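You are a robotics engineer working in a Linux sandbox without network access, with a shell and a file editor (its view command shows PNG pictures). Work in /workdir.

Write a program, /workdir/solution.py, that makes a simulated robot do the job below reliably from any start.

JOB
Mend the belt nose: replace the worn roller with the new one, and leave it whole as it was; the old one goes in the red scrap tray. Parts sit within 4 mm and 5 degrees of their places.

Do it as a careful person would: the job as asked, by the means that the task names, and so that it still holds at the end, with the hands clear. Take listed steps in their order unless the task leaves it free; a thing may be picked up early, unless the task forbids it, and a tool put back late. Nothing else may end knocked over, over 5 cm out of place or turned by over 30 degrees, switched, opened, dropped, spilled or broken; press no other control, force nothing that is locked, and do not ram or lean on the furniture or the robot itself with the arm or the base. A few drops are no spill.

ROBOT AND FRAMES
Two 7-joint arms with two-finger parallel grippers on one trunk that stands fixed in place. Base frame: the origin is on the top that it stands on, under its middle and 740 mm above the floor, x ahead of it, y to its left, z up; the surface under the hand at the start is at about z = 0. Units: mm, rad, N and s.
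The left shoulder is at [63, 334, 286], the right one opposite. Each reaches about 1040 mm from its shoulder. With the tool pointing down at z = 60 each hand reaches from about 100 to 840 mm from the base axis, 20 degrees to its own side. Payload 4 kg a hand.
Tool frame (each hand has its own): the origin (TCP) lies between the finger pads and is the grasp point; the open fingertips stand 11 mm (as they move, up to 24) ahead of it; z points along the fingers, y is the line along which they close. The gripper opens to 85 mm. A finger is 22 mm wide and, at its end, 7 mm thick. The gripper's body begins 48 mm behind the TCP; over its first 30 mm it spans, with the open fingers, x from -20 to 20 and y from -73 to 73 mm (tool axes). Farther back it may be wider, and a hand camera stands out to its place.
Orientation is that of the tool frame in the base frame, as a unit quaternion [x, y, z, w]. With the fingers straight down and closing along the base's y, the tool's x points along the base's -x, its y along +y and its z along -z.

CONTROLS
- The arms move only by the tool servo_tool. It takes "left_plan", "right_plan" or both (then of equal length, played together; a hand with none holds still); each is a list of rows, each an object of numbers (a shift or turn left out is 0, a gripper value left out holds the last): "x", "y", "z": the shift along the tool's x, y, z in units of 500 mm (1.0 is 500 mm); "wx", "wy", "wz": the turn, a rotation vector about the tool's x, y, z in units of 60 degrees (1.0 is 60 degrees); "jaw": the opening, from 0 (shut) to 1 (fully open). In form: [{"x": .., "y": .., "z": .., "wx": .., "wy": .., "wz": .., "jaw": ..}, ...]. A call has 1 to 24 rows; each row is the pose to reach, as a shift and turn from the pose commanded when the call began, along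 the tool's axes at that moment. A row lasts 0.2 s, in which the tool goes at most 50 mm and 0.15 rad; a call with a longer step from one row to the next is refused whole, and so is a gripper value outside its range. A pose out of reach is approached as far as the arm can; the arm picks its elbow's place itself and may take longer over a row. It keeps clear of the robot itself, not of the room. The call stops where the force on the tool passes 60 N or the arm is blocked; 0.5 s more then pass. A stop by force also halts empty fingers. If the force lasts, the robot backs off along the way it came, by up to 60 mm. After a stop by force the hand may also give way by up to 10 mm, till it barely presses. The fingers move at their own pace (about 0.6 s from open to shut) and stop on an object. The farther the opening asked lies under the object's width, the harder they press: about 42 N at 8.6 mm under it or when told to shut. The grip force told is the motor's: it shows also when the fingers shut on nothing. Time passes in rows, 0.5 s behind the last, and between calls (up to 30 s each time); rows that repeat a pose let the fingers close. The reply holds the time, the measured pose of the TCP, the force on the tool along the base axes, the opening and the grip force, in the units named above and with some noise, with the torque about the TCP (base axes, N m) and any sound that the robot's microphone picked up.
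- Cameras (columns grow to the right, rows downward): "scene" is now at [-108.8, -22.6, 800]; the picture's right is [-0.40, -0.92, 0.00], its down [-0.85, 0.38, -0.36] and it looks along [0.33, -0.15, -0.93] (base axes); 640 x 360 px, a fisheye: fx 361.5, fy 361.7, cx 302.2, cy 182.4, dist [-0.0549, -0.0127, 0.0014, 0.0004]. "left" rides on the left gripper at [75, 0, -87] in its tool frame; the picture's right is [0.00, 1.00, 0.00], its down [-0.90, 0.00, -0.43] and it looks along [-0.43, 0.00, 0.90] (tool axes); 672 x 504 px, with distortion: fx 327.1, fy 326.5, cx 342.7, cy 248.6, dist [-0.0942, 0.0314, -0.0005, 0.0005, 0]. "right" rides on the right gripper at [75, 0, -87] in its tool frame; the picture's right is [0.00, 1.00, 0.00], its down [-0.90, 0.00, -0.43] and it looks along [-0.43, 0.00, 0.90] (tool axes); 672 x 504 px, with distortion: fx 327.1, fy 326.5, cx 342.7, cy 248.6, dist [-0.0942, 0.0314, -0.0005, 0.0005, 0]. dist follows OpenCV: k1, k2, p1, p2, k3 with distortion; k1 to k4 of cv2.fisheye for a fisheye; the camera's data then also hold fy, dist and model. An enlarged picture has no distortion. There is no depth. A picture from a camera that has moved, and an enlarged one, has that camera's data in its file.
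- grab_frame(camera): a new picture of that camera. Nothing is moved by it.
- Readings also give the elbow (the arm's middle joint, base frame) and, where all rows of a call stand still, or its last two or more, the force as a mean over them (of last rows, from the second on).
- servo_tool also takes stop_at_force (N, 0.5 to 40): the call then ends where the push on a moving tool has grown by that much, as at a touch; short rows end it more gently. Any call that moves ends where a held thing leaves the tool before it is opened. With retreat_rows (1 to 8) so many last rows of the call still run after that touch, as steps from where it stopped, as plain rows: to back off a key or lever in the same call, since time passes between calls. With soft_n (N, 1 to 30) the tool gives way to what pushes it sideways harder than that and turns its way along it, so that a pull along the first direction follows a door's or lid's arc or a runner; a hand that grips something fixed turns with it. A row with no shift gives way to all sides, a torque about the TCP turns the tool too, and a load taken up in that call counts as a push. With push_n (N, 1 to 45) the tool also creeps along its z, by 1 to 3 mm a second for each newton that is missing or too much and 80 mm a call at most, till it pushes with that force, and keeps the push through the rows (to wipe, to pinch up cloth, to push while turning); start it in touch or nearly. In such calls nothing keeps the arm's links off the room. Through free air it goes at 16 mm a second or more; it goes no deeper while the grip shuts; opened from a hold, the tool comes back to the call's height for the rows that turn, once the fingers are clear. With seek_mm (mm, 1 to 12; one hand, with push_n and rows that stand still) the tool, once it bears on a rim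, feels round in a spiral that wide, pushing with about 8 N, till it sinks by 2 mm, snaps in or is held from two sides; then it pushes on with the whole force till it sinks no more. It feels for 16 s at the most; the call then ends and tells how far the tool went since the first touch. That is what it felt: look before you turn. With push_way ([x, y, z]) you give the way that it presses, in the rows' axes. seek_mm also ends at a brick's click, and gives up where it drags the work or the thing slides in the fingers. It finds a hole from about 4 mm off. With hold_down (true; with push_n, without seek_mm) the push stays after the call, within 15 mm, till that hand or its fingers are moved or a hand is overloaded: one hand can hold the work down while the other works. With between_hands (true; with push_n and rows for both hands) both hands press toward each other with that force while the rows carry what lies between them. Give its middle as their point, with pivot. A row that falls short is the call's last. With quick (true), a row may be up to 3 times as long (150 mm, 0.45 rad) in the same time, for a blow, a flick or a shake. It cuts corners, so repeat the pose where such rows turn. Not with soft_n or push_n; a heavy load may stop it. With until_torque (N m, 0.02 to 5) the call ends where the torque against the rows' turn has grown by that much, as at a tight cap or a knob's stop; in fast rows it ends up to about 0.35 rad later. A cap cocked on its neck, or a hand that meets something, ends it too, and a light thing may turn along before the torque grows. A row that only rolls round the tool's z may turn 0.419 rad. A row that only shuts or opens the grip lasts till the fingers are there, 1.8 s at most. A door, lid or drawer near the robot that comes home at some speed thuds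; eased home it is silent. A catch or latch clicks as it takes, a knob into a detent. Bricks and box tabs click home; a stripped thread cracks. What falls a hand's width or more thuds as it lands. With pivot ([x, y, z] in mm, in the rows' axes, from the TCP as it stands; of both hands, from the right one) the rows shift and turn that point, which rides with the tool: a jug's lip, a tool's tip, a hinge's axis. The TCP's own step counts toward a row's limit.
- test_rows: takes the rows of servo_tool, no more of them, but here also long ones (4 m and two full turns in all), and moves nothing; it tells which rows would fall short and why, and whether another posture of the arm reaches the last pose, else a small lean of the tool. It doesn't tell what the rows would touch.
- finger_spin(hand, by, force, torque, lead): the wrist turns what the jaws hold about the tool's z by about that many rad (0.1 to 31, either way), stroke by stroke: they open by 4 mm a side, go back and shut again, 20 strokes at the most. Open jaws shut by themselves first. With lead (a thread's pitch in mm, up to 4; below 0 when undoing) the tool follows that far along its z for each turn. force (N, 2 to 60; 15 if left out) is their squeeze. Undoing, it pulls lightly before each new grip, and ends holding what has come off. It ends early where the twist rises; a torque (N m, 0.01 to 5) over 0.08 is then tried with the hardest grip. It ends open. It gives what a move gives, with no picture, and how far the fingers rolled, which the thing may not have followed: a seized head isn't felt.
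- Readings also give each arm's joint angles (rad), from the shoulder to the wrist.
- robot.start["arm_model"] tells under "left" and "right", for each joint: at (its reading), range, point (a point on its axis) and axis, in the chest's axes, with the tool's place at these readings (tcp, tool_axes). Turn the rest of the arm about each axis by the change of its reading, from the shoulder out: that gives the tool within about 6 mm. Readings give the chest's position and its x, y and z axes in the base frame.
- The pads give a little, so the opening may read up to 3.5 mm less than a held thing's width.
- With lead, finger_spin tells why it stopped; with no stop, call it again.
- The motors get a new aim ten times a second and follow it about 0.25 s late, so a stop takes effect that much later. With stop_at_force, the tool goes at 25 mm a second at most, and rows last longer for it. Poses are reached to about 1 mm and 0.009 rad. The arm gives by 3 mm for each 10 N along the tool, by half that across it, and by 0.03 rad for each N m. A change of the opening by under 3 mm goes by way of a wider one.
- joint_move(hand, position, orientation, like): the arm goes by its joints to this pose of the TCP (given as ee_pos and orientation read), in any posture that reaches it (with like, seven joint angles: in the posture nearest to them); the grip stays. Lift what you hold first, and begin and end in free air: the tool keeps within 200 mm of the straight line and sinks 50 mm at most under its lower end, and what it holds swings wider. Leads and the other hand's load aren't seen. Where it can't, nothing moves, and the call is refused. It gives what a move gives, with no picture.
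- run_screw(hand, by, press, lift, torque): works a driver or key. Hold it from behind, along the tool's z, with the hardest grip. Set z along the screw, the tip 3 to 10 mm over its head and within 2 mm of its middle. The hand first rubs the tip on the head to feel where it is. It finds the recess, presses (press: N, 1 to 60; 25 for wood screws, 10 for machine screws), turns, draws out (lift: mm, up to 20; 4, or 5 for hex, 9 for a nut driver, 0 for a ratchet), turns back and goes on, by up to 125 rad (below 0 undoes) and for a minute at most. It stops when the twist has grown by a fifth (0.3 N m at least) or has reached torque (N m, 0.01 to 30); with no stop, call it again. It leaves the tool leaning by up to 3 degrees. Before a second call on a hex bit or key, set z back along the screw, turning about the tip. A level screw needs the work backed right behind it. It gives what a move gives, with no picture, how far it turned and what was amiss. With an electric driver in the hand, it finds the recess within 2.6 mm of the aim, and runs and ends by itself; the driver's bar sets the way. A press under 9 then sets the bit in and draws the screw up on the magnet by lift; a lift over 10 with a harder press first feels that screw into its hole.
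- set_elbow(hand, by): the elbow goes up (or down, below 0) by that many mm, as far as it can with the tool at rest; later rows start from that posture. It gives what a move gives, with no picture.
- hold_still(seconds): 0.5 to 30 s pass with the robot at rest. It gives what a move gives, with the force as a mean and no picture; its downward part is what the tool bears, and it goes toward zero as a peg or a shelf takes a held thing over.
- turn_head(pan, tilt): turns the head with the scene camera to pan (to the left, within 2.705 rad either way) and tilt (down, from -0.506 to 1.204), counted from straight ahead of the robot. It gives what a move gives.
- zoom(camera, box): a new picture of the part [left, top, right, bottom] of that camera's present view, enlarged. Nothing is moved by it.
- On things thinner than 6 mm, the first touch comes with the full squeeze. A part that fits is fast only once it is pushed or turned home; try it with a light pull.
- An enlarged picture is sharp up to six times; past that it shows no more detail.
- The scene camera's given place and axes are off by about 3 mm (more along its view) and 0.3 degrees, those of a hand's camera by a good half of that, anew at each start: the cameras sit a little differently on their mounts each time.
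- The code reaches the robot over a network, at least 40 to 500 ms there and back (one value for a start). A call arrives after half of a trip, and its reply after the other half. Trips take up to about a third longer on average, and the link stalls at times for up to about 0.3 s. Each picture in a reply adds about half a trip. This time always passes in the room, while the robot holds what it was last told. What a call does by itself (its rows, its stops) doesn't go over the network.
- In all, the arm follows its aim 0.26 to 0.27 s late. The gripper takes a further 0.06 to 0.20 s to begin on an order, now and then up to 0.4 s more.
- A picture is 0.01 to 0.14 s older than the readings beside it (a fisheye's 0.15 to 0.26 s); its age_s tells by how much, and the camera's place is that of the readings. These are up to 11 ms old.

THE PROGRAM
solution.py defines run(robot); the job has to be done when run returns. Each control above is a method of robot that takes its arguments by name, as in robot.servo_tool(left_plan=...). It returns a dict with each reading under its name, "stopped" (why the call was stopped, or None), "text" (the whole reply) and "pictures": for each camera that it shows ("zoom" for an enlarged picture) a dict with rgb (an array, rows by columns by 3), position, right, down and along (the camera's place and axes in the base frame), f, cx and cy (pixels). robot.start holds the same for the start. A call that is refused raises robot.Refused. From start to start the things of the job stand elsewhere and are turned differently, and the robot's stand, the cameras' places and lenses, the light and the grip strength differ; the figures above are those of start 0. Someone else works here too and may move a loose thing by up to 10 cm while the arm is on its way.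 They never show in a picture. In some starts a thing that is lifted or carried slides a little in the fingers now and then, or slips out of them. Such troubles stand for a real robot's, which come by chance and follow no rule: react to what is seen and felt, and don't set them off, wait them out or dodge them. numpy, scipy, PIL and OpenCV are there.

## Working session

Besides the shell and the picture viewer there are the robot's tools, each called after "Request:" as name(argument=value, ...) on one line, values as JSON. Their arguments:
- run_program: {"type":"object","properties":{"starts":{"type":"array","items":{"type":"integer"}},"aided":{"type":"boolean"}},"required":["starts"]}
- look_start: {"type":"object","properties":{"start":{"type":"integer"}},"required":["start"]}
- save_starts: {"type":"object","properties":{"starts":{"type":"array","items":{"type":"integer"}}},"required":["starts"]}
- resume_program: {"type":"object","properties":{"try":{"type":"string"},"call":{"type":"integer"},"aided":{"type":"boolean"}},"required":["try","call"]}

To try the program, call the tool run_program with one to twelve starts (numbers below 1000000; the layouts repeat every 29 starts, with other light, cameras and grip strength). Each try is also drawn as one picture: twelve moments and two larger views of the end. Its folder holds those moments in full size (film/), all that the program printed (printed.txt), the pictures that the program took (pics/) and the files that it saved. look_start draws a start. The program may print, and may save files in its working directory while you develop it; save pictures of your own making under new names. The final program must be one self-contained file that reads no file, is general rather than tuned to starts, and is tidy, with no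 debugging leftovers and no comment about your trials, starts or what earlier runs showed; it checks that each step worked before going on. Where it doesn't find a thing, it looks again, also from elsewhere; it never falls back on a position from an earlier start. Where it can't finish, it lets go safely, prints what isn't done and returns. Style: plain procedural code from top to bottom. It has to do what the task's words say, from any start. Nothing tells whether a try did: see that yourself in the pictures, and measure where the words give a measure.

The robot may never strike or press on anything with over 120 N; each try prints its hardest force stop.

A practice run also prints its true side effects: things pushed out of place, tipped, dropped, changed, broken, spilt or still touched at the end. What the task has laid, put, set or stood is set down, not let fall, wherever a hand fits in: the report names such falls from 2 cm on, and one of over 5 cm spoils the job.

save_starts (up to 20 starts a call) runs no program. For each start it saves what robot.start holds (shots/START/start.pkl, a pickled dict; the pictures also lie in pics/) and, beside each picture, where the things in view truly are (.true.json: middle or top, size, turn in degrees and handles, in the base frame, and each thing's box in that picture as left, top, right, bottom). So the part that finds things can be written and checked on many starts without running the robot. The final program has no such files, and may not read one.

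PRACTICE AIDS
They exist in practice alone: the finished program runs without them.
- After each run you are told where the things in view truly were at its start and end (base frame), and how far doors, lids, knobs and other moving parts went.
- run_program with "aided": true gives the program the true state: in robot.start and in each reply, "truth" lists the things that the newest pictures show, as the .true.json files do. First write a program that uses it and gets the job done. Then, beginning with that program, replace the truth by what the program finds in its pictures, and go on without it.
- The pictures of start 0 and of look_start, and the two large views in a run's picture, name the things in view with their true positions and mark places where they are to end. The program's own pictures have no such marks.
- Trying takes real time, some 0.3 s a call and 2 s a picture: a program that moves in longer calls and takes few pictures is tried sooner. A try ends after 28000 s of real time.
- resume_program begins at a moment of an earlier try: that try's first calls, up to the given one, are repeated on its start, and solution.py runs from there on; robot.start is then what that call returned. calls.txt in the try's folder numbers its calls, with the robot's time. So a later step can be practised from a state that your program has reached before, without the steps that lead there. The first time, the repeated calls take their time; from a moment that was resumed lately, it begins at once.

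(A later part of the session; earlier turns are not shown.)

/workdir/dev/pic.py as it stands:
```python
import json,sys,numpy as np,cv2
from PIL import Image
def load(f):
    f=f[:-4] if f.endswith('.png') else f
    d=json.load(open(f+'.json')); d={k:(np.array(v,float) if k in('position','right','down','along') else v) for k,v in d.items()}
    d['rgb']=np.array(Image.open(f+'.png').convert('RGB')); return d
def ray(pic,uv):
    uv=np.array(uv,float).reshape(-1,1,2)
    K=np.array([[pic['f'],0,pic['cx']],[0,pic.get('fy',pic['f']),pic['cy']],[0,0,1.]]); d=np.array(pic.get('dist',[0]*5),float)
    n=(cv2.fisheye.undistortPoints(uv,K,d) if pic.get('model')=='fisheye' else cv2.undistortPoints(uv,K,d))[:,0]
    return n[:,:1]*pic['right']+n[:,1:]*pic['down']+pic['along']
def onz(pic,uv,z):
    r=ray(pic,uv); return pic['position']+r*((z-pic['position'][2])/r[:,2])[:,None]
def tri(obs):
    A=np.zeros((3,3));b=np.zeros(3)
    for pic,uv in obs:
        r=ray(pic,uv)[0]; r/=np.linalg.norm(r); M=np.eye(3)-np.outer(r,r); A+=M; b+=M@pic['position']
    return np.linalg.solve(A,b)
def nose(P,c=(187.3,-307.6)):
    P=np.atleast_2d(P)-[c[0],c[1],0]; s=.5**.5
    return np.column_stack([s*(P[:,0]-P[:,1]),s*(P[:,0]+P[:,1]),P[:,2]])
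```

View /tmp/m.png

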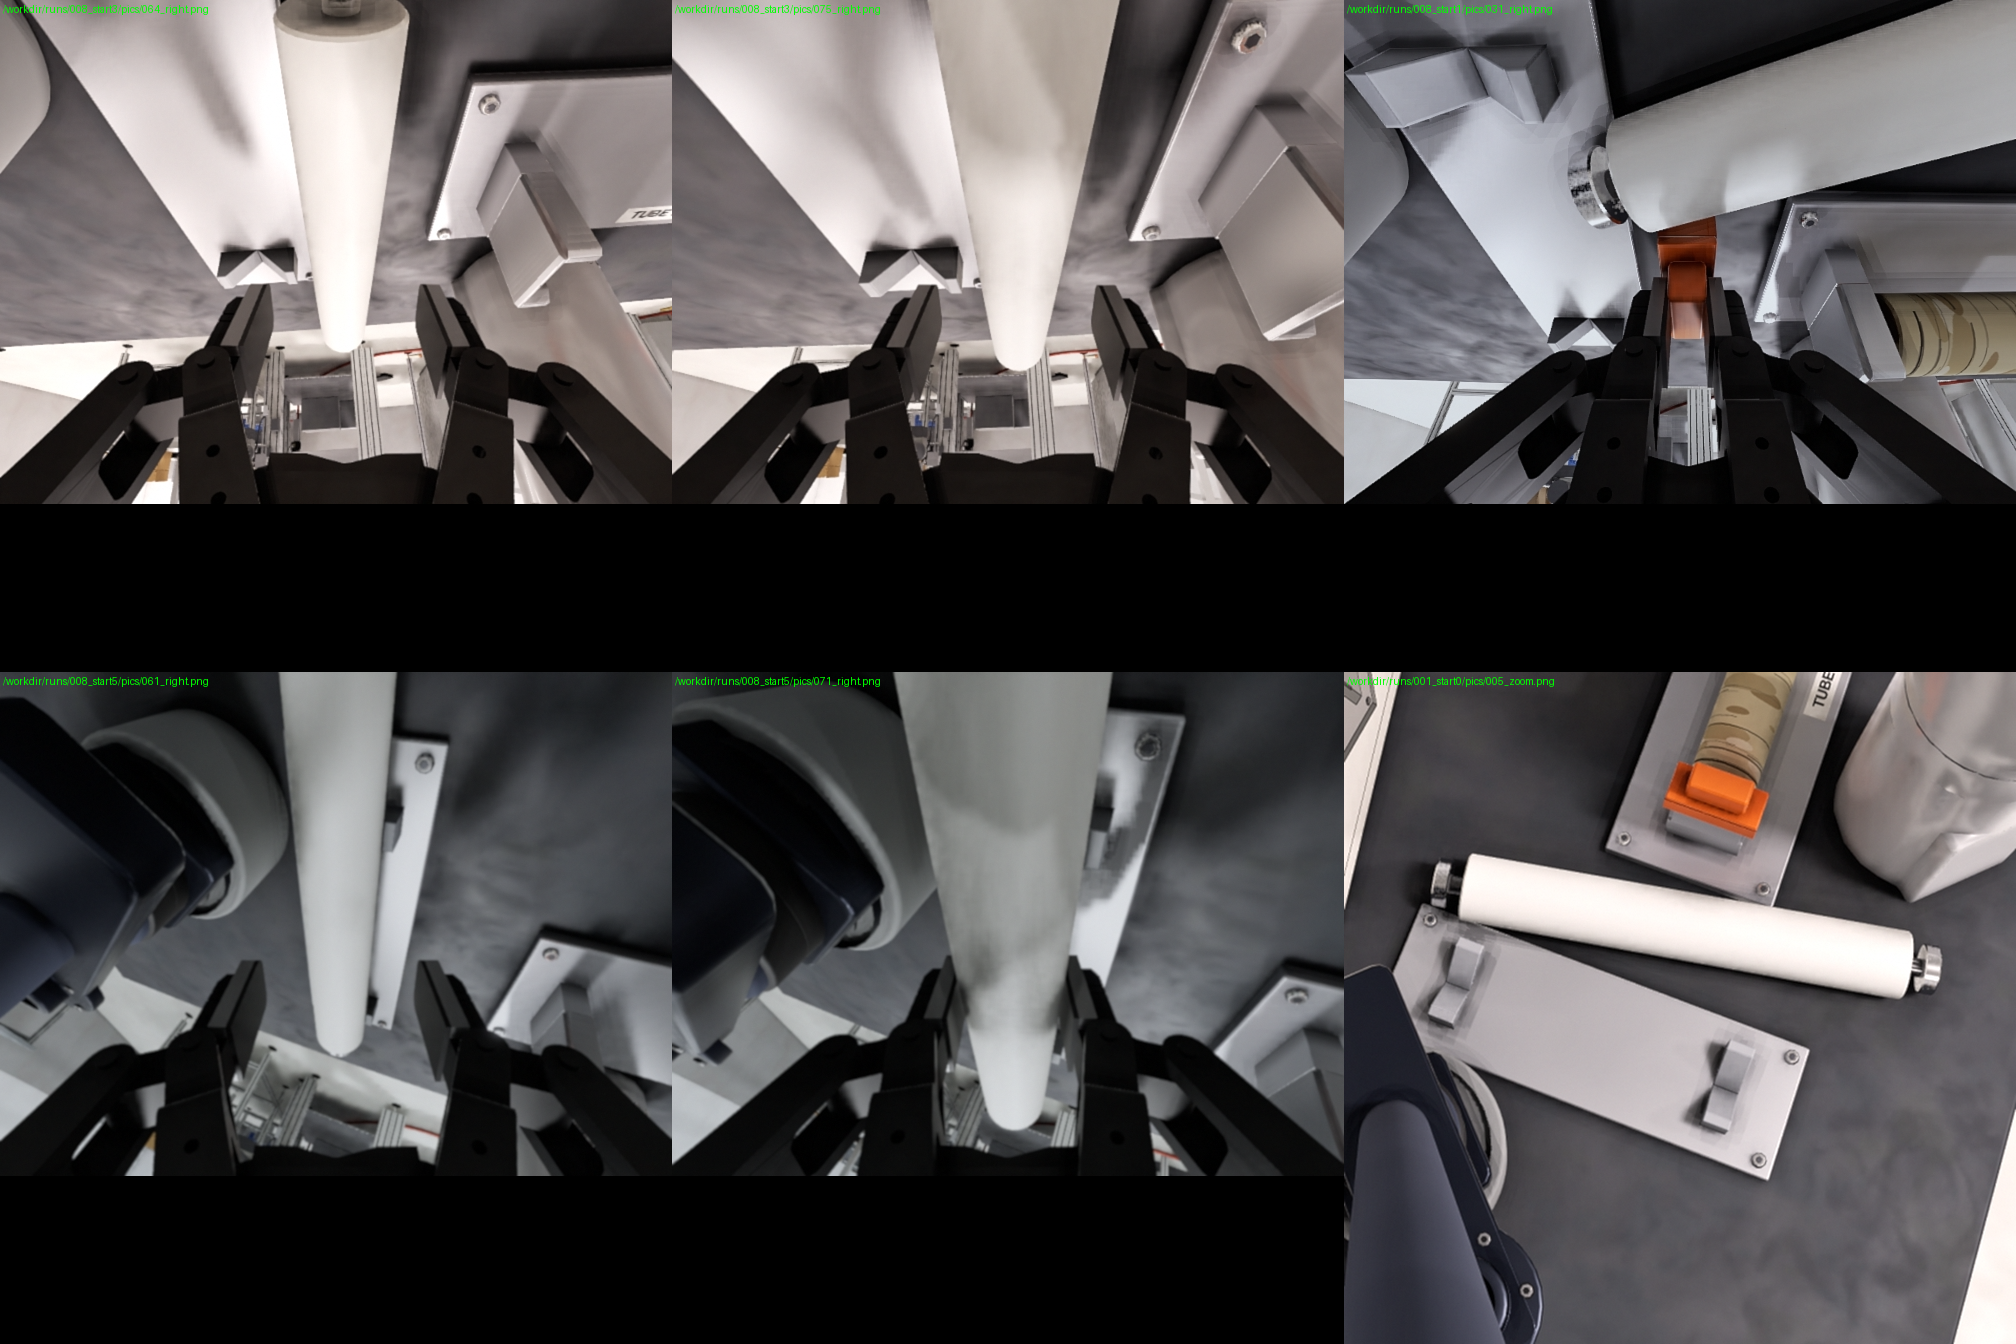

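```bash
cd /workdir/dev; python3 - <<'EOF'
from pic import *
np.set_printoptions(precision=1,suppress=True)
A=load('../runs/001_start0/pics/005_zoom'); k=640/672
def f(uv,z):
    P=onz(A,(np.array(uv)-[1344,672])*k,z)-[18,-110,0]; s=.5**.5
    return np.c_[s*(P[:,0]+P[:,1]),s*(P[:,1]-P[:,0])]
print(f([(1423,904),(1809,1048),(1771,1180)],5)); print(f([(1732,1040),(1754,1046),(1726,1131),(1704,1124),(1459,937),(1483,942),(1427,1017),(1451,1023)],22))
EOF
cd ..; cat > solution.py <<'EOF'
import json
def run(robot):
    robot.turn_head(pan=0.0, tilt=1.2)
    r = robot.grab_frame(camera='scene')
    json.dump(r['truth'], open('truth.json', 'w'))
EOF
```

```text
[[ 104.4  -32.2]
 [-113.1  -33.4]
 [-115.1   37.2]]
[[-73.3 -19.1]
 [-84.8 -20.3]
 [-84.9  25.2]
 [-73.6  25.9]
 [ 77.1 -18.6]
 [ 64.4 -20.6]
 [ 76.6  26.4]
 [ 63.9  24.8]]
```

Request:
run_program(starts=[29,30,31,32,33,34,35,36,37,38,39,40], aided=true)

```text
start 29: the program ran to its end; ended at 2 s after 2 calls; force stops 0; side effects: none; picture: runs/009_start29/film.png
truly, at the start (base frame, mm): new roller middle [50.0, -178.0, 18.0], turned -124.0 degrees; keeper clip middle [94.0, -214.0, 71.0], turned -45.0 degrees; keeper clip middle [281.0, -401.0, 71.0], turned -45.0 degrees; worn roller middle [187.0, -308.0, 40.0], turned -45.0 degrees; red scrap tray top [392.0, -491.0, 4.0], turned -45.0 degrees; scrap tray middle [392.0, -491.0, 15.0], turned -45.0 degrees; leaflet middle [318.0, -26.0, 133.0], turned -34.0 degrees
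truly, at the end (base frame, mm): new roller middle [50.0, -178.0, 18.0], turned -124.0 degrees; keeper clip middle [94.0, -214.0, 71.0], turned -45.0 degrees; keeper clip middle [281.0, -401.0, 71.0], turned -45.0 degrees; worn roller middle [187.0, -308.0, 40.0], turned -45.0 degrees; red scrap tray top [392.0, -491.0, 4.0], turned -45.0 degrees; scrap tray middle [392.0, -491.0, 15.0], turned -45.0 degrees; leaflet middle [318.0, -26.0, 133.0], turned -34.0 degrees

start 30: the program ran to its end; ended at 2 s after 2 calls; force stops 0; side effects: none; picture: runs/009_start30/film.png
truly, at the start (base frame, mm): new roller middle [189.0, -156.0, 18.0], turned 155.0 degrees; keeper clip middle [94.0, -214.0, 71.0], turned -45.0 degrees; keeper clip middle [281.0, -401.0, 71.0], turned -45.0 degrees; worn roller middle [187.0, -308.0, 40.0], turned -45.0 degrees; red scrap tray top [393.0, -491.0, 4.0], turned -45.0 degrees; scrap tray middle [393.0, -491.0, 15.0], turned -45.0 degrees; leaflet middle [380.0, -68.0, 133.0], turned -45.0 degrees
truly, at the end (base frame, mm): new roller middle [189.0, -156.0, 18.0], turned 155.0 degrees; keeper clip middle [94.0, -214.0, 71.0], turned -45.0 degrees; keeper clip middle [281.0, -401.0, 71.0], turned -45.0 degrees; worn roller middle [187.0, -308.0, 40.0], turned -45.0 degrees; red scrap tray top [393.0, -491.0, 4.0], turned -45.0 degrees; scrap tray middle [393.0, -491.0, 15.0], turned -45.0 degrees; leaflet middle [380.0, -68.0, 133.0], turned -45.0 degrees

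start 31: the program ran to its end; ended at 3 s after 2 calls; force stops 0; side effects: none; picture: runs/009_start31/film.png
truly, at the start (base frame, mm): new roller middle [40.0, -202.0, 18.0], turned -127.0 degrees; keeper clip middle [94.0, -214.0, 71.0], turned -45.0 degrees; keeper clip middle [281.0, -401.0, 71.0], turned -45.0 degrees; worn roller middle [187.0, -308.0, 40.0], turned -45.0 degrees; red scrap tray top [393.0, -491.0, 4.0], turned -45.0 degrees; leaflet middle [357.0, -126.0, 133.0], turned -46.0 degrees; scrap tray middle [393.0, -491.0, 15.0], turned -45.0 degrees
truly, at the end (base frame, mm): new roller middle [40.0, -202.0, 18.0], turned -127.0 degrees; keeper clip middle [94.0, -214.0, 71.0], turned -45.0 degrees; keeper clip middle [281.0, -401.0, 71.0], turned -45.0 degrees; worn roller middle [187.0, -308.0, 40.0], turned -45.0 degrees; red scrap tray top [393.0, -491.0, 4.0], turned -45.0 degrees; leaflet middle [357.0, -126.0, 133.0], turned -46.0 degrees; scrap tray middle [393.0, -491.0, 15.0], turned -45.0 degrees

start 32: the program ran to its end; ended at 2 s after 2 calls; force stops 0; side effects: none; picture: runs/009_start32/film.png
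truly, at the start (base frame, mm): new roller middle [9.0, -188.0, 18.0], turned 43.0 degrees; keeper clip middle [94.0, -214.0, 71.0], turned -45.0 degrees; keeper clip middle [281.0, -401.0, 71.0], turned -45.0 degrees; worn roller middle [187.0, -308.0, 40.0], turned -45.0 degrees; red scrap tray top [393.0, -491.0, 4.0], turned -45.0 degrees; scrap tray middle [393.0, -491.0, 15.0], turned -45.0 degrees; leaflet middle [286.0, -38.0, 133.0], turned -44.0 degrees
truly, at the end (base frame, mm): new roller middle [9.0, -188.0, 18.0], turned 43.0 degrees; keeper clip middle [94.0, -214.0, 71.0], turned -45.0 degrees; keeper clip middle [281.0, -401.0, 71.0], turned -45.0 degrees; worn roller middle [187.0, -308.0, 40.0], turned -45.0 degrees; red scrap tray top [393.0, -491.0, 4.0], turned -45.0 degrees; scrap tray middle [393.0, -491.0, 15.0], turned -45.0 degrees; leaflet middle [286.0, -38.0, 133.0], turned -44.0 degrees

start 33: the program ran to its end; ended at 2 s after 2 calls; force stops 0; side effects: none; picture: runs/009_start33/film.png
truly, at the start (base frame, mm): new roller middle [18.0, -110.0, 30.0], turned 45.0 degrees; keeper clip middle [94.0, -214.0, 71.0], turned -45.0 degrees; keeper clip middle [281.0, -401.0, 71.0], turned -45.0 degrees; worn roller middle [187.0, -308.0, 40.0], turned -45.0 degrees; red scrap tray top [392.0, -491.0, 4.0], turned -45.0 degrees; leaflet middle [428.0, -66.0, 133.0], turned -50.0 degrees; scrap tray middle [392.0, -491.0, 15.0], turned -45.0 degrees
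truly, at the end (base frame, mm): new roller middle [18.0, -110.0, 30.0], turned 45.0 degrees; keeper clip middle [94.0, -214.0, 71.0], turned -45.0 degrees; keeper clip middle [281.0, -401.0, 71.0], turned -45.0 degrees; worn roller middle [187.0, -308.0, 40.0], turned -45.0 degrees; red scrap tray top [392.0, -491.0, 4.0], turned -45.0 degrees; leaflet middle [428.0, -66.0, 133.0], turned -50.0 degrees; scrap tray middle [392.0, -491.0, 15.0], turned -45.0 degrees

start 34: the program ran to its end; ended at 2 s after 2 calls; force stops 0; side effects: none; picture: runs/009_start34/film.png
truly, at the start (base frame, mm): new roller middle [37.0, -91.0, 30.0], turned -135.0 degrees; keeper clip middle [94.0, -214.0, 71.0], turned -45.0 degrees; keeper clip middle [281.0, -401.0, 71.0], turned -45.0 degrees; worn roller middle [187.0, -308.0, 40.0], turned -45.0 degrees; red scrap tray top [392.0, -491.0, 4.0], turned -45.0 degrees; leaflet middle [459.0, -106.0, 133.0], turned -40.0 degrees; scrap tray middle [392.0, -491.0, 15.0], turned -45.0 degrees
truly, at the end (base frame, mm): new roller middle [37.0, -91.0, 30.0], turned -135.0 degrees; keeper clip middle [94.0, -214.0, 71.0], turned -45.0 degrees; keeper clip middle [281.0, -401.0, 71.0], turned -45.0 degrees; worn roller middle [187.0, -308.0, 40.0], turned -45.0 degrees; red scrap tray top [392.0, -491.0, 4.0], turned -45.0 degrees; leaflet middle [459.0, -106.0, 133.0], turned -40.0 degrees; scrap tray middle [392.0, -491.0, 15.0], turned -45.0 degrees

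start 35: the program ran to its end; ended at 2 s after 2 calls; force stops 0; side effects: none; picture: runs/009_start35/film.png
truly, at the start (base frame, mm): new roller middle [66.0, -167.0, 18.0], turned -147.0 degrees; keeper clip middle [94.0, -214.0, 71.0], turned -45.0 degrees; keeper clip middle [281.0, -401.0, 71.0], turned -45.0 degrees; worn roller middle [187.0, -308.0, 40.0], turned -45.0 degrees; red scrap tray top [392.0, -491.0, 4.0], turned -45.0 degrees; leaflet middle [428.0, -96.0, 133.0], turned -41.0 degrees; scrap tray middle [392.0, -491.0, 15.0], turned -45.0 degrees
truly, at the end (base frame, mm): new roller middle [66.0, -167.0, 18.0], turned -147.0 degrees; keeper clip middle [94.0, -214.0, 71.0], turned -45.0 degrees; keeper clip middle [281.0, -401.0, 71.0], turned -45.0 degrees; worn roller middle [187.0, -308.0, 40.0], turned -45.0 degrees; red scrap tray top [392.0, -491.0, 4.0], turned -45.0 degrees; leaflet middle [428.0, -96.0, 133.0], turned -41.0 degrees; scrap tray middle [392.0, -491.0, 15.0], turned -45.0 degrees

start 36: the program ran to its end; ended at 2 s after 2 calls; force stops 0; side effects: none; picture: runs/009_start36/film.png
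truly, at the start (base frame, mm): new roller middle [18.0, -110.0, 30.0], turned 45.0 degrees; keeper clip middle [94.0, -214.0, 71.0], turned -45.0 degrees; keeper clip middle [281.0, -401.0, 71.0], turned -45.0 degrees; worn roller middle [187.0, -308.0, 40.0], turned -45.0 degrees; red scrap tray top [393.0, -491.0, 4.0], turned -45.0 degrees; leaflet middle [435.0, -70.0, 133.0], turned -39.0 degrees; scrap tray middle [393.0, -491.0, 15.0], turned -45.0 degrees
truly, at the end (base frame, mm): new roller middle [18.0, -110.0, 30.0], turned 45.0 degrees; keeper clip middle [94.0, -214.0, 71.0], turned -45.0 degrees; keeper clip middle [281.0, -401.0, 71.0], turned -45.0 degrees; worn roller middle [187.0, -308.0, 40.0], turned -45.0 degrees; red scrap tray top [393.0, -491.0, 4.0], turned -45.0 degrees; leaflet middle [435.0, -70.0, 133.0], turned -39.0 degrees; scrap tray middle [393.0, -491.0, 15.0], turned -45.0 degrees

start 37: the program ran to its end; ended at 2 s after 2 calls; force stops 0; side effects: none; picture: runs/009_start37/film.png
truly, at the start (base frame, mm): new roller middle [18.0, -110.0, 30.0], turned 45.0 degrees; keeper clip middle [94.0, -214.0, 71.0], turned -45.0 degrees; keeper clip middle [281.0, -401.0, 71.0], turned -45.0 degrees; worn roller middle [187.0, -308.0, 40.0], turned -45.0 degrees; red scrap tray top [393.0, -491.0, 4.0], turned -45.0 degrees; leaflet middle [367.0, -42.0, 133.0], turned -37.0 degrees; scrap tray middle [393.0, -491.0, 15.0], turned -45.0 degrees
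truly, at the end (base frame, mm): new roller middle [18.0, -110.0, 30.0], turned 45.0 degrees; keeper clip middle [94.0, -214.0, 71.0], turned -45.0 degrees; keeper clip middle [281.0, -401.0, 71.0], turned -45.0 degrees; worn roller middle [187.0, -308.0, 40.0], turned -45.0 degrees; red scrap tray top [393.0, -491.0, 4.0], turned -45.0 degrees; leaflet middle [367.0, -42.0, 133.0], turned -37.0 degrees; scrap tray middle [393.0, -491.0, 15.0], turned -45.0 degrees

start 38: the program ran to its end; ended at 1 s after 2 calls; force stops 0; side effects: none; picture: runs/009_start38/film.png
truly, at the start (base frame, mm): new roller middle [33.0, -209.0, 18.0], turned -131.0 degrees; keeper clip middle [94.0, -214.0, 71.0], turned -45.0 degrees; keeper clip middle [281.0, -401.0, 71.0], turned -45.0 degrees; worn roller middle [187.0, -308.0, 40.0], turned -45.0 degrees; red scrap tray top [393.0, -491.0, 4.0], turned -45.0 degrees; leaflet middle [470.0, -107.0, 133.0], turned -43.0 degrees; scrap tray middle [393.0, -491.0, 15.0], turned -45.0 degrees
truly, at the end (base frame, mm): new roller middle [33.0, -209.0, 18.0], turned -131.0 degrees; keeper clip middle [94.0, -214.0, 71.0], turned -45.0 degrees; keeper clip middle [281.0, -401.0, 71.0], turned -45.0 degrees; worn roller middle [187.0, -308.0, 40.0], turned -45.0 degrees; red scrap tray top [393.0, -491.0, 4.0], turned -45.0 degrees; leaflet middle [470.0, -107.0, 133.0], turned -43.0 degrees; scrap tray middle [393.0, -491.0, 15.0], turned -45.0 degrees

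start 39: the program ran to its end; ended at 2 s after 2 calls; force stops 0; side effects: none; picture: runs/009_start39/film.png
truly, at the start (base frame, mm): new roller middle [18.0, -110.0, 30.0], turned 45.0 degrees; keeper clip middle [94.0, -214.0, 71.0], turned -45.0 degrees; keeper clip middle [281.0, -401.0, 71.0], turned -45.0 degrees; worn roller middle [187.0, -308.0, 40.0], turned -45.0 degrees; red scrap tray top [392.0, -491.0, 4.0], turned -45.0 degrees; leaflet middle [357.0, -55.0, 133.0], turned -38.0 degrees; scrap tray middle [392.0, -491.0, 15.0], turned -45.0 degrees
truly, at the end (base frame, mm): new roller middle [18.0, -110.0, 30.0], turned 45.0 degrees; keeper clip middle [94.0, -214.0, 71.0], turned -45.0 degrees; keeper clip middle [281.0, -401.0, 71.0], turned -45.0 degrees; worn roller middle [187.0, -308.0, 40.0], turned -45.0 degrees; red scrap tray top [392.0, -491.0, 4.0], turned -45.0 degrees; leaflet middle [357.0, -55.0, 133.0], turned -38.0 degrees; scrap tray middle [392.0, -491.0, 15.0], turned -45.0 degrees

start 40: the program ran to its end; ended at 2 s after 2 calls; force stops 0; side effects: none; picture: runs/009_start40/film.png
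truly, at the start (base frame, mm): new roller middle [385.0, 477.0, 30.0], turned -45.0 degrees; keeper clip middle [281.0, 401.0, 71.0], turned -135.0 degrees; keeper clip middle [94.0, 214.0, 71.0], turned -135.0 degrees; worn roller middle [187.0, 308.0, 40.0], turned -135.0 degrees; red scrap tray top [253.0, 225.0, 4.0], turned 133.0 degrees; leaflet middle [492.0, 141.0, 133.0], turned -123.0 degrees; scrap tray middle [253.0, 225.0, 15.0], turned 133.0 degrees
truly, at the end (base frame, mm): new roller middle [385.0, 477.0, 30.0], turned -45.0 degrees; keeper clip middle [281.0, 401.0, 71.0], turned -135.0 degrees; keeper clip middle [94.0, 214.0, 71.0], turned -135.0 degrees; worn roller middle [187.0, 308.0, 40.0], turned -135.0 degrees; red scrap tray top [253.0, 225.0, 4.0], turned 133.0 degrees; leaflet middle [492.0, 141.0, 133.0], turned -123.0 degrees; scrap tray middle [253.0, 225.0, 15.0], turned 133.0 degrees
```

```bash
cd /workdir && ls -la . dev runs && cat dev/a_head.py dev/dbg.py dev/b_plan.py
```

```text
.:
total 40
drwxr-xr-x  7 agent agent 4096 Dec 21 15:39 .
drwxr-xr-x 22 root  root  4096 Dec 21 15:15 ..
drwxr-xr-x  2 agent agent 4096 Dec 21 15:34 dev
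-rw-r--r--  1 agent agent  671 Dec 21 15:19 mont.py
drwxr-xr-x  2 agent agent 4096 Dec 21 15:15 pics
drwxr-xr-x 26 agent agent 4096 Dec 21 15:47 runs
drwxr-xr-x 17 agent agent 4096 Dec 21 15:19 shots
-rwxr-xr-x  1 agent agent  276 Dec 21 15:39 show.sh
-rw-r--r--  1 agent agent  159 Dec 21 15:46 solution.py
drwxr-xr-x  3 agent agent 4096 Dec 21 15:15 start0

dev:
total 68
drwxr-xr-x 2 agent agent 4096 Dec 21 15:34 .
drwxr-xr-x 7 agent agent 4096 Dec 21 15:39 ..
-rw-r--r-- 1 agent agent 2492 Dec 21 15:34 a_head.py
-rw-r--r-- 1 agent agent 8994 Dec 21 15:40 b_plan.py
-rw-r--r-- 1 agent agent 2489 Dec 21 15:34 c_move.py
-rw-r--r-- 1 agent agent 1018 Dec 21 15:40 dbg.py
-rw-r--r-- 1 agent agent  612 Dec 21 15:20 e1.py
-rw-r--r-- 1 agent agent 1258 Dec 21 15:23 e2.py
-rw-r--r-- 1 agent agent 2572 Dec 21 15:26 e3.py
-rw-r--r-- 1 agent agent  562 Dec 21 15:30 e4.py
-rw-r--r-- 1 agent agent 1615 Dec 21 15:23 kin.py
-rw-r--r-- 1 agent agent 3203 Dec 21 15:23 lib0.py
-rw-r--r-- 1 agent agent 1134 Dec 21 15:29 pic.py
-rw-r--r-- 1 agent agent 7440 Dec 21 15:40 t_job.py

runs:
total 104
drwxr-xr-x 26 agent agent 4096 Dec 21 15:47 .
drwxr-xr-x  7 agent agent 4096 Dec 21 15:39 ..
drwxr-xr-x  4 agent agent 4096 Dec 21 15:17 001_start0
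drwxr-xr-x  4 agent agent 4096 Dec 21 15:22 003_start4
drwxr-xr-x  4 agent agent 4096 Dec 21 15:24 004_start4
drwxr-xr-x  4 agent agent 4096 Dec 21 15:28 005_start4
drwxr-xr-x  4 agent agent 4096 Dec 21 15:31 006_start12
drwxr-xr-x  4 agent agent 4096 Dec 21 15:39 007_start4
drwxr-xr-x  4 agent agent 4096 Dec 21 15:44 008_start0
drwxr-xr-x  4 agent agent 4096 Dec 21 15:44 008_start1
drwxr-xr-x  4 agent agent 4096 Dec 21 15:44 008_start11
drwxr-xr-x  4 agent agent 4096 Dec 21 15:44 008_start2
drwxr-xr-x  4 agent agent 4096 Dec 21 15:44 008_start3
drwxr-xr-x  4 agent agent 4096 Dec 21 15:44 008_start5
drwxr-xr-x  4 agent agent 4096 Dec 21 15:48 009_start29
drwxr-xr-x  4 agent agent 4096 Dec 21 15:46 009_start30
drwxr-xr-x  4 agent agent 4096 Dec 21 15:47 009_start31
drwxr-xr-x  4 agent agent 4096 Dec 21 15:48 009_start32
drwxr-xr-x  4 agent agent 4096 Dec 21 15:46 009_start33
drwxr-xr-x  4 agent agent 4096 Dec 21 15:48 009_start34
drwxr-xr-x  4 agent agent 4096 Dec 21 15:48 009_start35
drwxr-xr-x  4 agent agent 4096 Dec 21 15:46 009_start36
drwxr-xr-x  4 agent agent 4096 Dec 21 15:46 009_start37
drwxr-xr-x  4 agent agent 4096 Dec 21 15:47 009_start38
drwxr-xr-x  4 agent agent 4096 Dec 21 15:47 009_start39
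drwxr-xr-x  4 agent agent 4096 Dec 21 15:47 009_start40
"""Mend the belt nose: clips off, worn roller into the scrap tray, new roller in, clips on.

The arm that stands next to the nose does all the work, leaning its hand where the
work lies too close to its shoulder. Poses are 4x4 matrices in the base frame, in mm.
"""
from itertools import product
from types import SimpleNamespace

import cv2
import numpy as np
from scipy.optimize import least_squares
from scipy.spatial.transform import Rotation

# Parts. A roller's frame has x along its axis; a clip's frame lies in the middle of its
# mouth, with x along its long side; the nose's frame lies on the table, x along the roller.
RADIUS, BODY, TIP, BEARING = 18.0, 118.0, 134.0, 13.0
AXLE_Z, CRADLE_Z = 40.0, 30.0
POST_X, POST_TOP, CLIP_Z = 132.25, 62.0, 54.0
CAP, TAB = (24.5, 10.5, 0.0, 14.0), (15.0, 7.0, 14.0, 34.0)   # half x, half y, foot, top
TRAY, TRAY_FLOOR, TRAY_RIM = (165.0, 50.0), 4.0, 30.0
LEAFLET = (210.0, 96.0, 265.0)                                # half width, half depth, ridge

UP = np.array([0.0, 0.0, 1.0])
FINGERS_DOWN = np.diag([1.0, -1.0, -1.0, 1.0])
CLIP_OPENING, ROLLER_OPENING = 36.0, 58.0

job = SimpleNamespace()   # the robot, its newest readings and what is known of the things


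class GiveUp(Exception):
    """The job can't be taken any further."""


# ---------------------------------------------------------------- poses

def shift(x=0.0, y=0.0, z=0.0):
    pose = np.eye(4)
    pose[:3, 3] = x, y, z
    return pose


def turn(x=0.0, y=0.0, z=0.0):
    pose = np.eye(4)
    pose[:3, :3] = Rotation.from_rotvec([x, y, z]).as_matrix()
    return pose


def placed(x, y, z, yaw):
    return shift(x, y, z) @ turn(z=yaw)


def yaw_of(pose):
    return np.arctan2(pose[1, 0], pose[0, 0])


def wrap(angle, period=2 * np.pi):
    return (angle + period / 2) % period - period / 2


def apply(pose, points):
    return np.asarray(points, float) @ pose[:3, :3].T + pose[:3, 3]


def gap(a, b):
    """Distance and angle between two poses."""
    return (np.linalg.norm(a[:3, 3] - b[:3, 3]),
            Rotation.from_matrix(a[:3, :3].T @ b[:3, :3]).magnitude())


def straight(a, b, step=40.0, swing=0.12):
    """Poses from a (left out) to b on a straight line."""
    distance, angle = gap(a, b)
    count = max(1, int(np.ceil(max(distance / step, angle / swing))))
    spin = Rotation.from_matrix(a[:3, :3].T @ b[:3, :3]).as_rotvec()
    return [shift(*(b[:3, 3] - a[:3, 3]) * k) @ a @ turn(*spin * k)
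            for k in np.arange(1, count + 1) / count]


np.set_printoptions(precision=1, suppress=True, linewidth=170)
def dbg(*a):
    print("  #", *a)
def log(goal, options):
    r, h = job.reading, job.hand
    d, a = gap(tool(), goal)
    print(f"t={r['time']}", r[h + '_ee_pos'], f"e={d:.1f}/{a:.3f}", 'F', r[h + '_force'], 'T', r[h + '_wrist_torque'], 'w', r[h + '_gripper_width'], r[h + '_grip_force'],
          'q', np.round(r[h + '_joint angles'], 1).tolist(), options or '', [l for l in r['text'].split('\n') if l.startswith('heard')] or '', r['stopped'] or '')
def truth(name, near=None, cam=None):
    r = job.robot.grab_frame(camera=cam or job.hand)
    ts = [t for t in r.get('truth', []) if t['name'] == name]
    if not ts:
        return None if cam else truth(name, near, 'scene')
    t = min(ts, key=lambda t: 0 if near is None else np.linalg.norm(np.array(t['centre']) - near))
    dbg('truth', name, t['centre'], t['yaw'], t['tilt'], t['foot_top_z'], 'in tool', apply(np.linalg.inv(tool()), t['centre']) if hasattr(job, 'hand') else '')
    return t


# ---------------------------------------------------------------- reach and clearance

def choose_arm():
    """Take the arm whose shoulder is nearest to the nose and read its build."""
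    start = job.robot.start
    chest, axes = np.array(start["chest position"]), np.array(start["chest axes"])
    joints = {hand: chest + np.array(model["point"]) @ axes
              for hand, model in start["arm_model"].items()}
    job.hand = min(joints, key=lambda hand: np.linalg.norm(joints[hand][1, :2] - job.nose[:2, 3]))
    job.idle = "left" if job.hand == "right" else "right"
    model, points = start["arm_model"][job.hand], np.array(start["arm_model"][job.hand]["point"])
    job.shoulder = np.append(joints[job.hand][0, :2], joints[job.hand][1, 2])
    job.links = [np.linalg.norm(a - b) for a, b in
                 ((points[3], points[1]), (points[5], points[3]), (model["tcp"], points[5]))]
    job.roll_sign = np.sign(np.dot(model["axis"][6], model["tool_axes"][2]))
    job.idle_joints = np.vstack([joints[job.idle][[0, 1, 3, 5]], start[job.idle + "_ee_pos"]])


def posture(poses):
    """Wrist, elbow, wrist distance and the three wrist angles, with the elbow on top."""
    upper, fore, hand = job.links
    wrist = poses[:, :3, 3] - hand * poses[:, :3, 2]
    line = wrist - job.shoulder
    span = np.linalg.norm(line, axis=1)
    out = line * [1, 1, 0] / np.linalg.norm(line[:, :2], axis=1)[:, None]
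    rise = np.arcsin(line[:, 2] / span) + np.arccos(
        np.clip((upper ** 2 + span ** 2 - fore ** 2) / (2 * upper * span), -1, 1))
    elbow = job.shoulder + upper * (np.cos(rise)[:, None] * out + np.sin(rise)[:, None] * UP)
    along = (wrist - elbow) / np.linalg.norm(wrist - elbow, axis=1)[:, None]
    across = np.cross(out, UP)
    seen = np.stack([np.cross(across, along), across, along], axis=1) @ poses[:, :3, :3]
    angles = (np.arctan2(-seen[:, 1, 2], -seen[:, 0, 2]), np.arccos(np.clip(seen[:, 2, 2], -1, 1)),
              np.arctan2(-seen[:, 2, 1], seen[:, 2, 0]))
    return wrist, elbow, span, angles


def fingertip(opening):
    """How far the fingertips stand ahead of the TCP."""
    return 24.2 - 57 + np.sqrt(57 ** 2 - (opening / 2 - 5) ** 2)


def hand_balls(opening):
    """The hand as balls (x, y, z, radius) in the tool frame."""
    pad, tip = opening / 2, fingertip(opening)
    pairs = [(8, pad + 4, tip - 3, 3.5), (-8, pad + 4, tip - 3, 3.5), (0, pad + 7, tip - 22, 11),
             (0, pad + 19, tip - 50, 15), (0, 50, -68, 22), (88, 14, -88, 10), (62, 14, -100, 12),
             (90, 12, -108, 14), (62, 28, -158, 26)]
    middle = [(0, 0, -72, 24), (0, 0, -115, 42), (0, 0, -170, 46), (0, 0, -235, 46),
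              (0, 0, -305, 52), (-52, 0, -105, 28)]
    return np.array(pairs + [(x, -y, z, r) for x, y, z, r in pairs] + middle, float)


def roller_balls(in_hand):
    xs = np.linspace(-TIP + 10, TIP - 10, 11)
    return np.column_stack([apply(in_hand, np.outer(xs, [1, 0, 0])), np.full(len(xs), RADIUS)])


def clip_balls(in_hand):
    return np.column_stack([apply(in_hand, [(x, 0, 10) for x in (-15, 0, 15)]), [10.0] * 3])


def rod(a, b, radius):
    """A solid is a box (pose, half sizes) rounded off by a radius."""
    a, b = np.asarray(a, float), np.asarray(b, float)
    spin = Rotation.align_vectors([b - a], [UP])[0].as_rotvec()
    return shift(*(a + b) / 2) @ turn(*spin), (0, 0, np.linalg.norm(b - a) / 2), radius


def solids(without=()):
    """What the arm must keep clear of, each thing grown by the room it should be given."""
    trunk = [rod((0, 0, 0), (0, 0, 35), 56), (shift(-18, 0, 95), (92, 30, 13), 8),
             rod((-8, 0, 100), (-160, 0, 750), 32)]
    known = {"robot": trunk + [rod(a, b, 75) for a, b in zip(job.idle_joints, job.idle_joints[1:])],
             "nose": [(job.nose, (158, 46, 6), 0)]
             + [(job.nose @ shift(x, 0, 31), (8, 21, 31), 3) for x in (-POST_X, POST_X)],
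             "tray": [(job.tray, (*TRAY, TRAY_FLOOR), 0)]
             + [(job.tray @ shift(0, s * (TRAY[1] - 2)), (TRAY[0], 2, TRAY_RIM), 2) for s in (-1, 1)]
             + [(job.tray @ shift(s * (TRAY[0] - 2)), (2, TRAY[1], TRAY_RIM), 2) for s in (-1, 1)]}
    if job.leaflet is not None:
        width, depth, height = LEAFLET
        known["leaflet"] = [
            (job.leaflet @ shift(0, s * depth / 2, height / 2) @ turn(x=s * np.arctan2(depth, height)),
             (width, 0, np.hypot(depth, height) / 2), 20) for s in (-1, 1)]
    if job.cradle is not None:
        known['cradle'] = [(job.cradle, (106, 35, 6), 0)]
    for name, pose in job.rollers.items():
        known[name] = [(pose, (TIP - 14, 0, 0), RADIUS)]
    for name, pose in job.clips.items():
        known[name] = [(pose, (CAP[0], CAP[1], TAB[3]), 4)] if pose[2, 3] < 20 else [
            (pose @ shift(z=TAB[3] / 2), (CAP[0], CAP[1], TAB[3] / 2), 4)]
    return [solid for name, group in known.items() if name not in without for solid in group]


def distance_to(solid, points):
    pose, half, radius = solid
    outside = np.abs((points - pose[:3, 3]) @ pose[:3, :3]) - half
    return (np.linalg.norm(np.maximum(outside, 0), axis=-1)
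            + np.minimum(outside.max(axis=-1), 0) - radius)


def strain(poses, balls, without=()):
    """For each pose: 0 if it is easy and clear, about 1 if tight, large if it can't be taken."""
    def over(value, scale):
        return (np.maximum(value, 0) / scale) ** 2

    poses = np.asarray(poses)
    wrist, elbow, span, (swivel, bend, roll) = posture(poses)
    cost = (over(264 - span, 9) + over(span - 700, 12) + over(0.32 - bend, 0.15) + over(bend - 1.8, 0.1)
            + over(np.abs(swivel) - 1.0, 0.5) + over(np.abs(roll) - 2.4, 0.2))
    points = np.einsum("nij,mj->nmi", poses[:, :3, :3], balls[:, :3]) + poses[:, None, :3, 3]
    radii = balls[:, 3]
    cost += over(2 - (points[..., 2] - radii).min(axis=1), 1)
    column = rod(job.shoulder * [1, 1, 0], job.shoulder + 20 * UP, 54)
    cost += over(3 - (distance_to(column, points) - radii).min(axis=1), 4)
    forearm = np.stack([wrist + (elbow - wrist) * k for k in (0.25, 0.5, 0.75, 1.0)], axis=1)
    points, radii = np.concatenate([points, forearm], axis=1), np.append(radii, [50] * 4)
    for solid in solids(without):
        cost += over(3 - (distance_to(solid, points) - radii).min(axis=1), 3)
    return cost


def to_polar(pose, roll):
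    """A pose as bearing, distance and height from the arm's foot, lean and wrist roll."""
    x, y = pose[:2, 3] - job.shoulder[:2]
    bearing = np.arctan2(y, x)
    local = turn(z=-bearing) @ pose
    axis = np.cross(-UP, local[:3, 2])
    lean = axis / max(np.linalg.norm(axis), 1e-9) * np.arccos(np.clip(-local[2, 2], -1, 1))
    twist = yaw_of(FINGERS_DOWN @ turn(*-lean) @ local)
    return np.array([bearing, np.hypot(x, y), pose[2, 3], lean[0], lean[1], roll + wrap(twist - roll)])


def from_polar(bearing, distance, height, lean_x, lean_y, twist):
    return (placed(*job.shoulder[:2], 0, bearing) @ shift(distance, 0, height)
            @ turn(lean_x, lean_y) @ FINGERS_DOWN @ turn(z=twist))


def swing_round(a, b, bulge, step, swing):
    """Poses from a to b (both polar) round the arm's foot, never through the wrist's stop."""
    change = np.abs(b - a)
    length = np.linalg.norm([change[0] * (max(a[1], b[1]) + abs(bulge)), change[1] + 3 * abs(bulge), change[2]])
    angle = np.linalg.norm([b[0] - a[0] - b[5] + a[5], change[3], change[4]])
    count = max(1, int(np.ceil(max(length / step, angle / swing))))
    return [from_polar(*a + (b - a) * k + [0, bulge * np.sin(np.pi * k), 0, 0, 0, 0])
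            for k in np.arange(1, count + 1) / count]


def route(goal, balls, without=(), step=35.0, swing=0.11):
    """The lowest clear way from the present pose to a goal: up, round and down."""
    here = tool()
    roll = job.roll_sign * job.reading[job.hand + "_joint angles"][6]
    goal_roll = posture(goal[None])[3][2][0]
    low = min(here[2, 3], goal[2, 3])
    asides = [(0, 0), (35, 0), (-35, 0), (0, 35), (0, -35)]
    best = None
    for rise, aside, bulge in product((0, 25, 50, 80, 120, 180, 260), asides, (0, -50, 50)):
        effort = rise / 100 + (0.2 if any(aside) else 0) + (0.2 if bulge else 0)
        if best and effort >= best[0]:
            continue
        leave = shift(*aside, max(0, low + rise - here[2, 3])) @ here
        arrive = shift(z=max(0, low + rise - goal[2, 3])) @ goal
        way = (straight(here, leave, step, swing)
               + swing_round(to_polar(leave, roll), to_polar(arrive, goal_roll), bulge, step, swing)
               + straight(arrive, goal, step, swing))
        dense = [p for a, b in zip([here] + way, way) for p in straight(a, b, 15, 0.1)]
        costs = strain([here] + dense, balls, without)
        cost = effort + max(0, costs.max() - max(costs[0], costs[-1]))
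        if best is None or cost < best[0]:
            best = cost, way
    dbg("route", round(best[0], 2), len(best[1]))
    if best[0] > 25:
        raise GiveUp("there is no clear way for the hand")
    return best[1]
```

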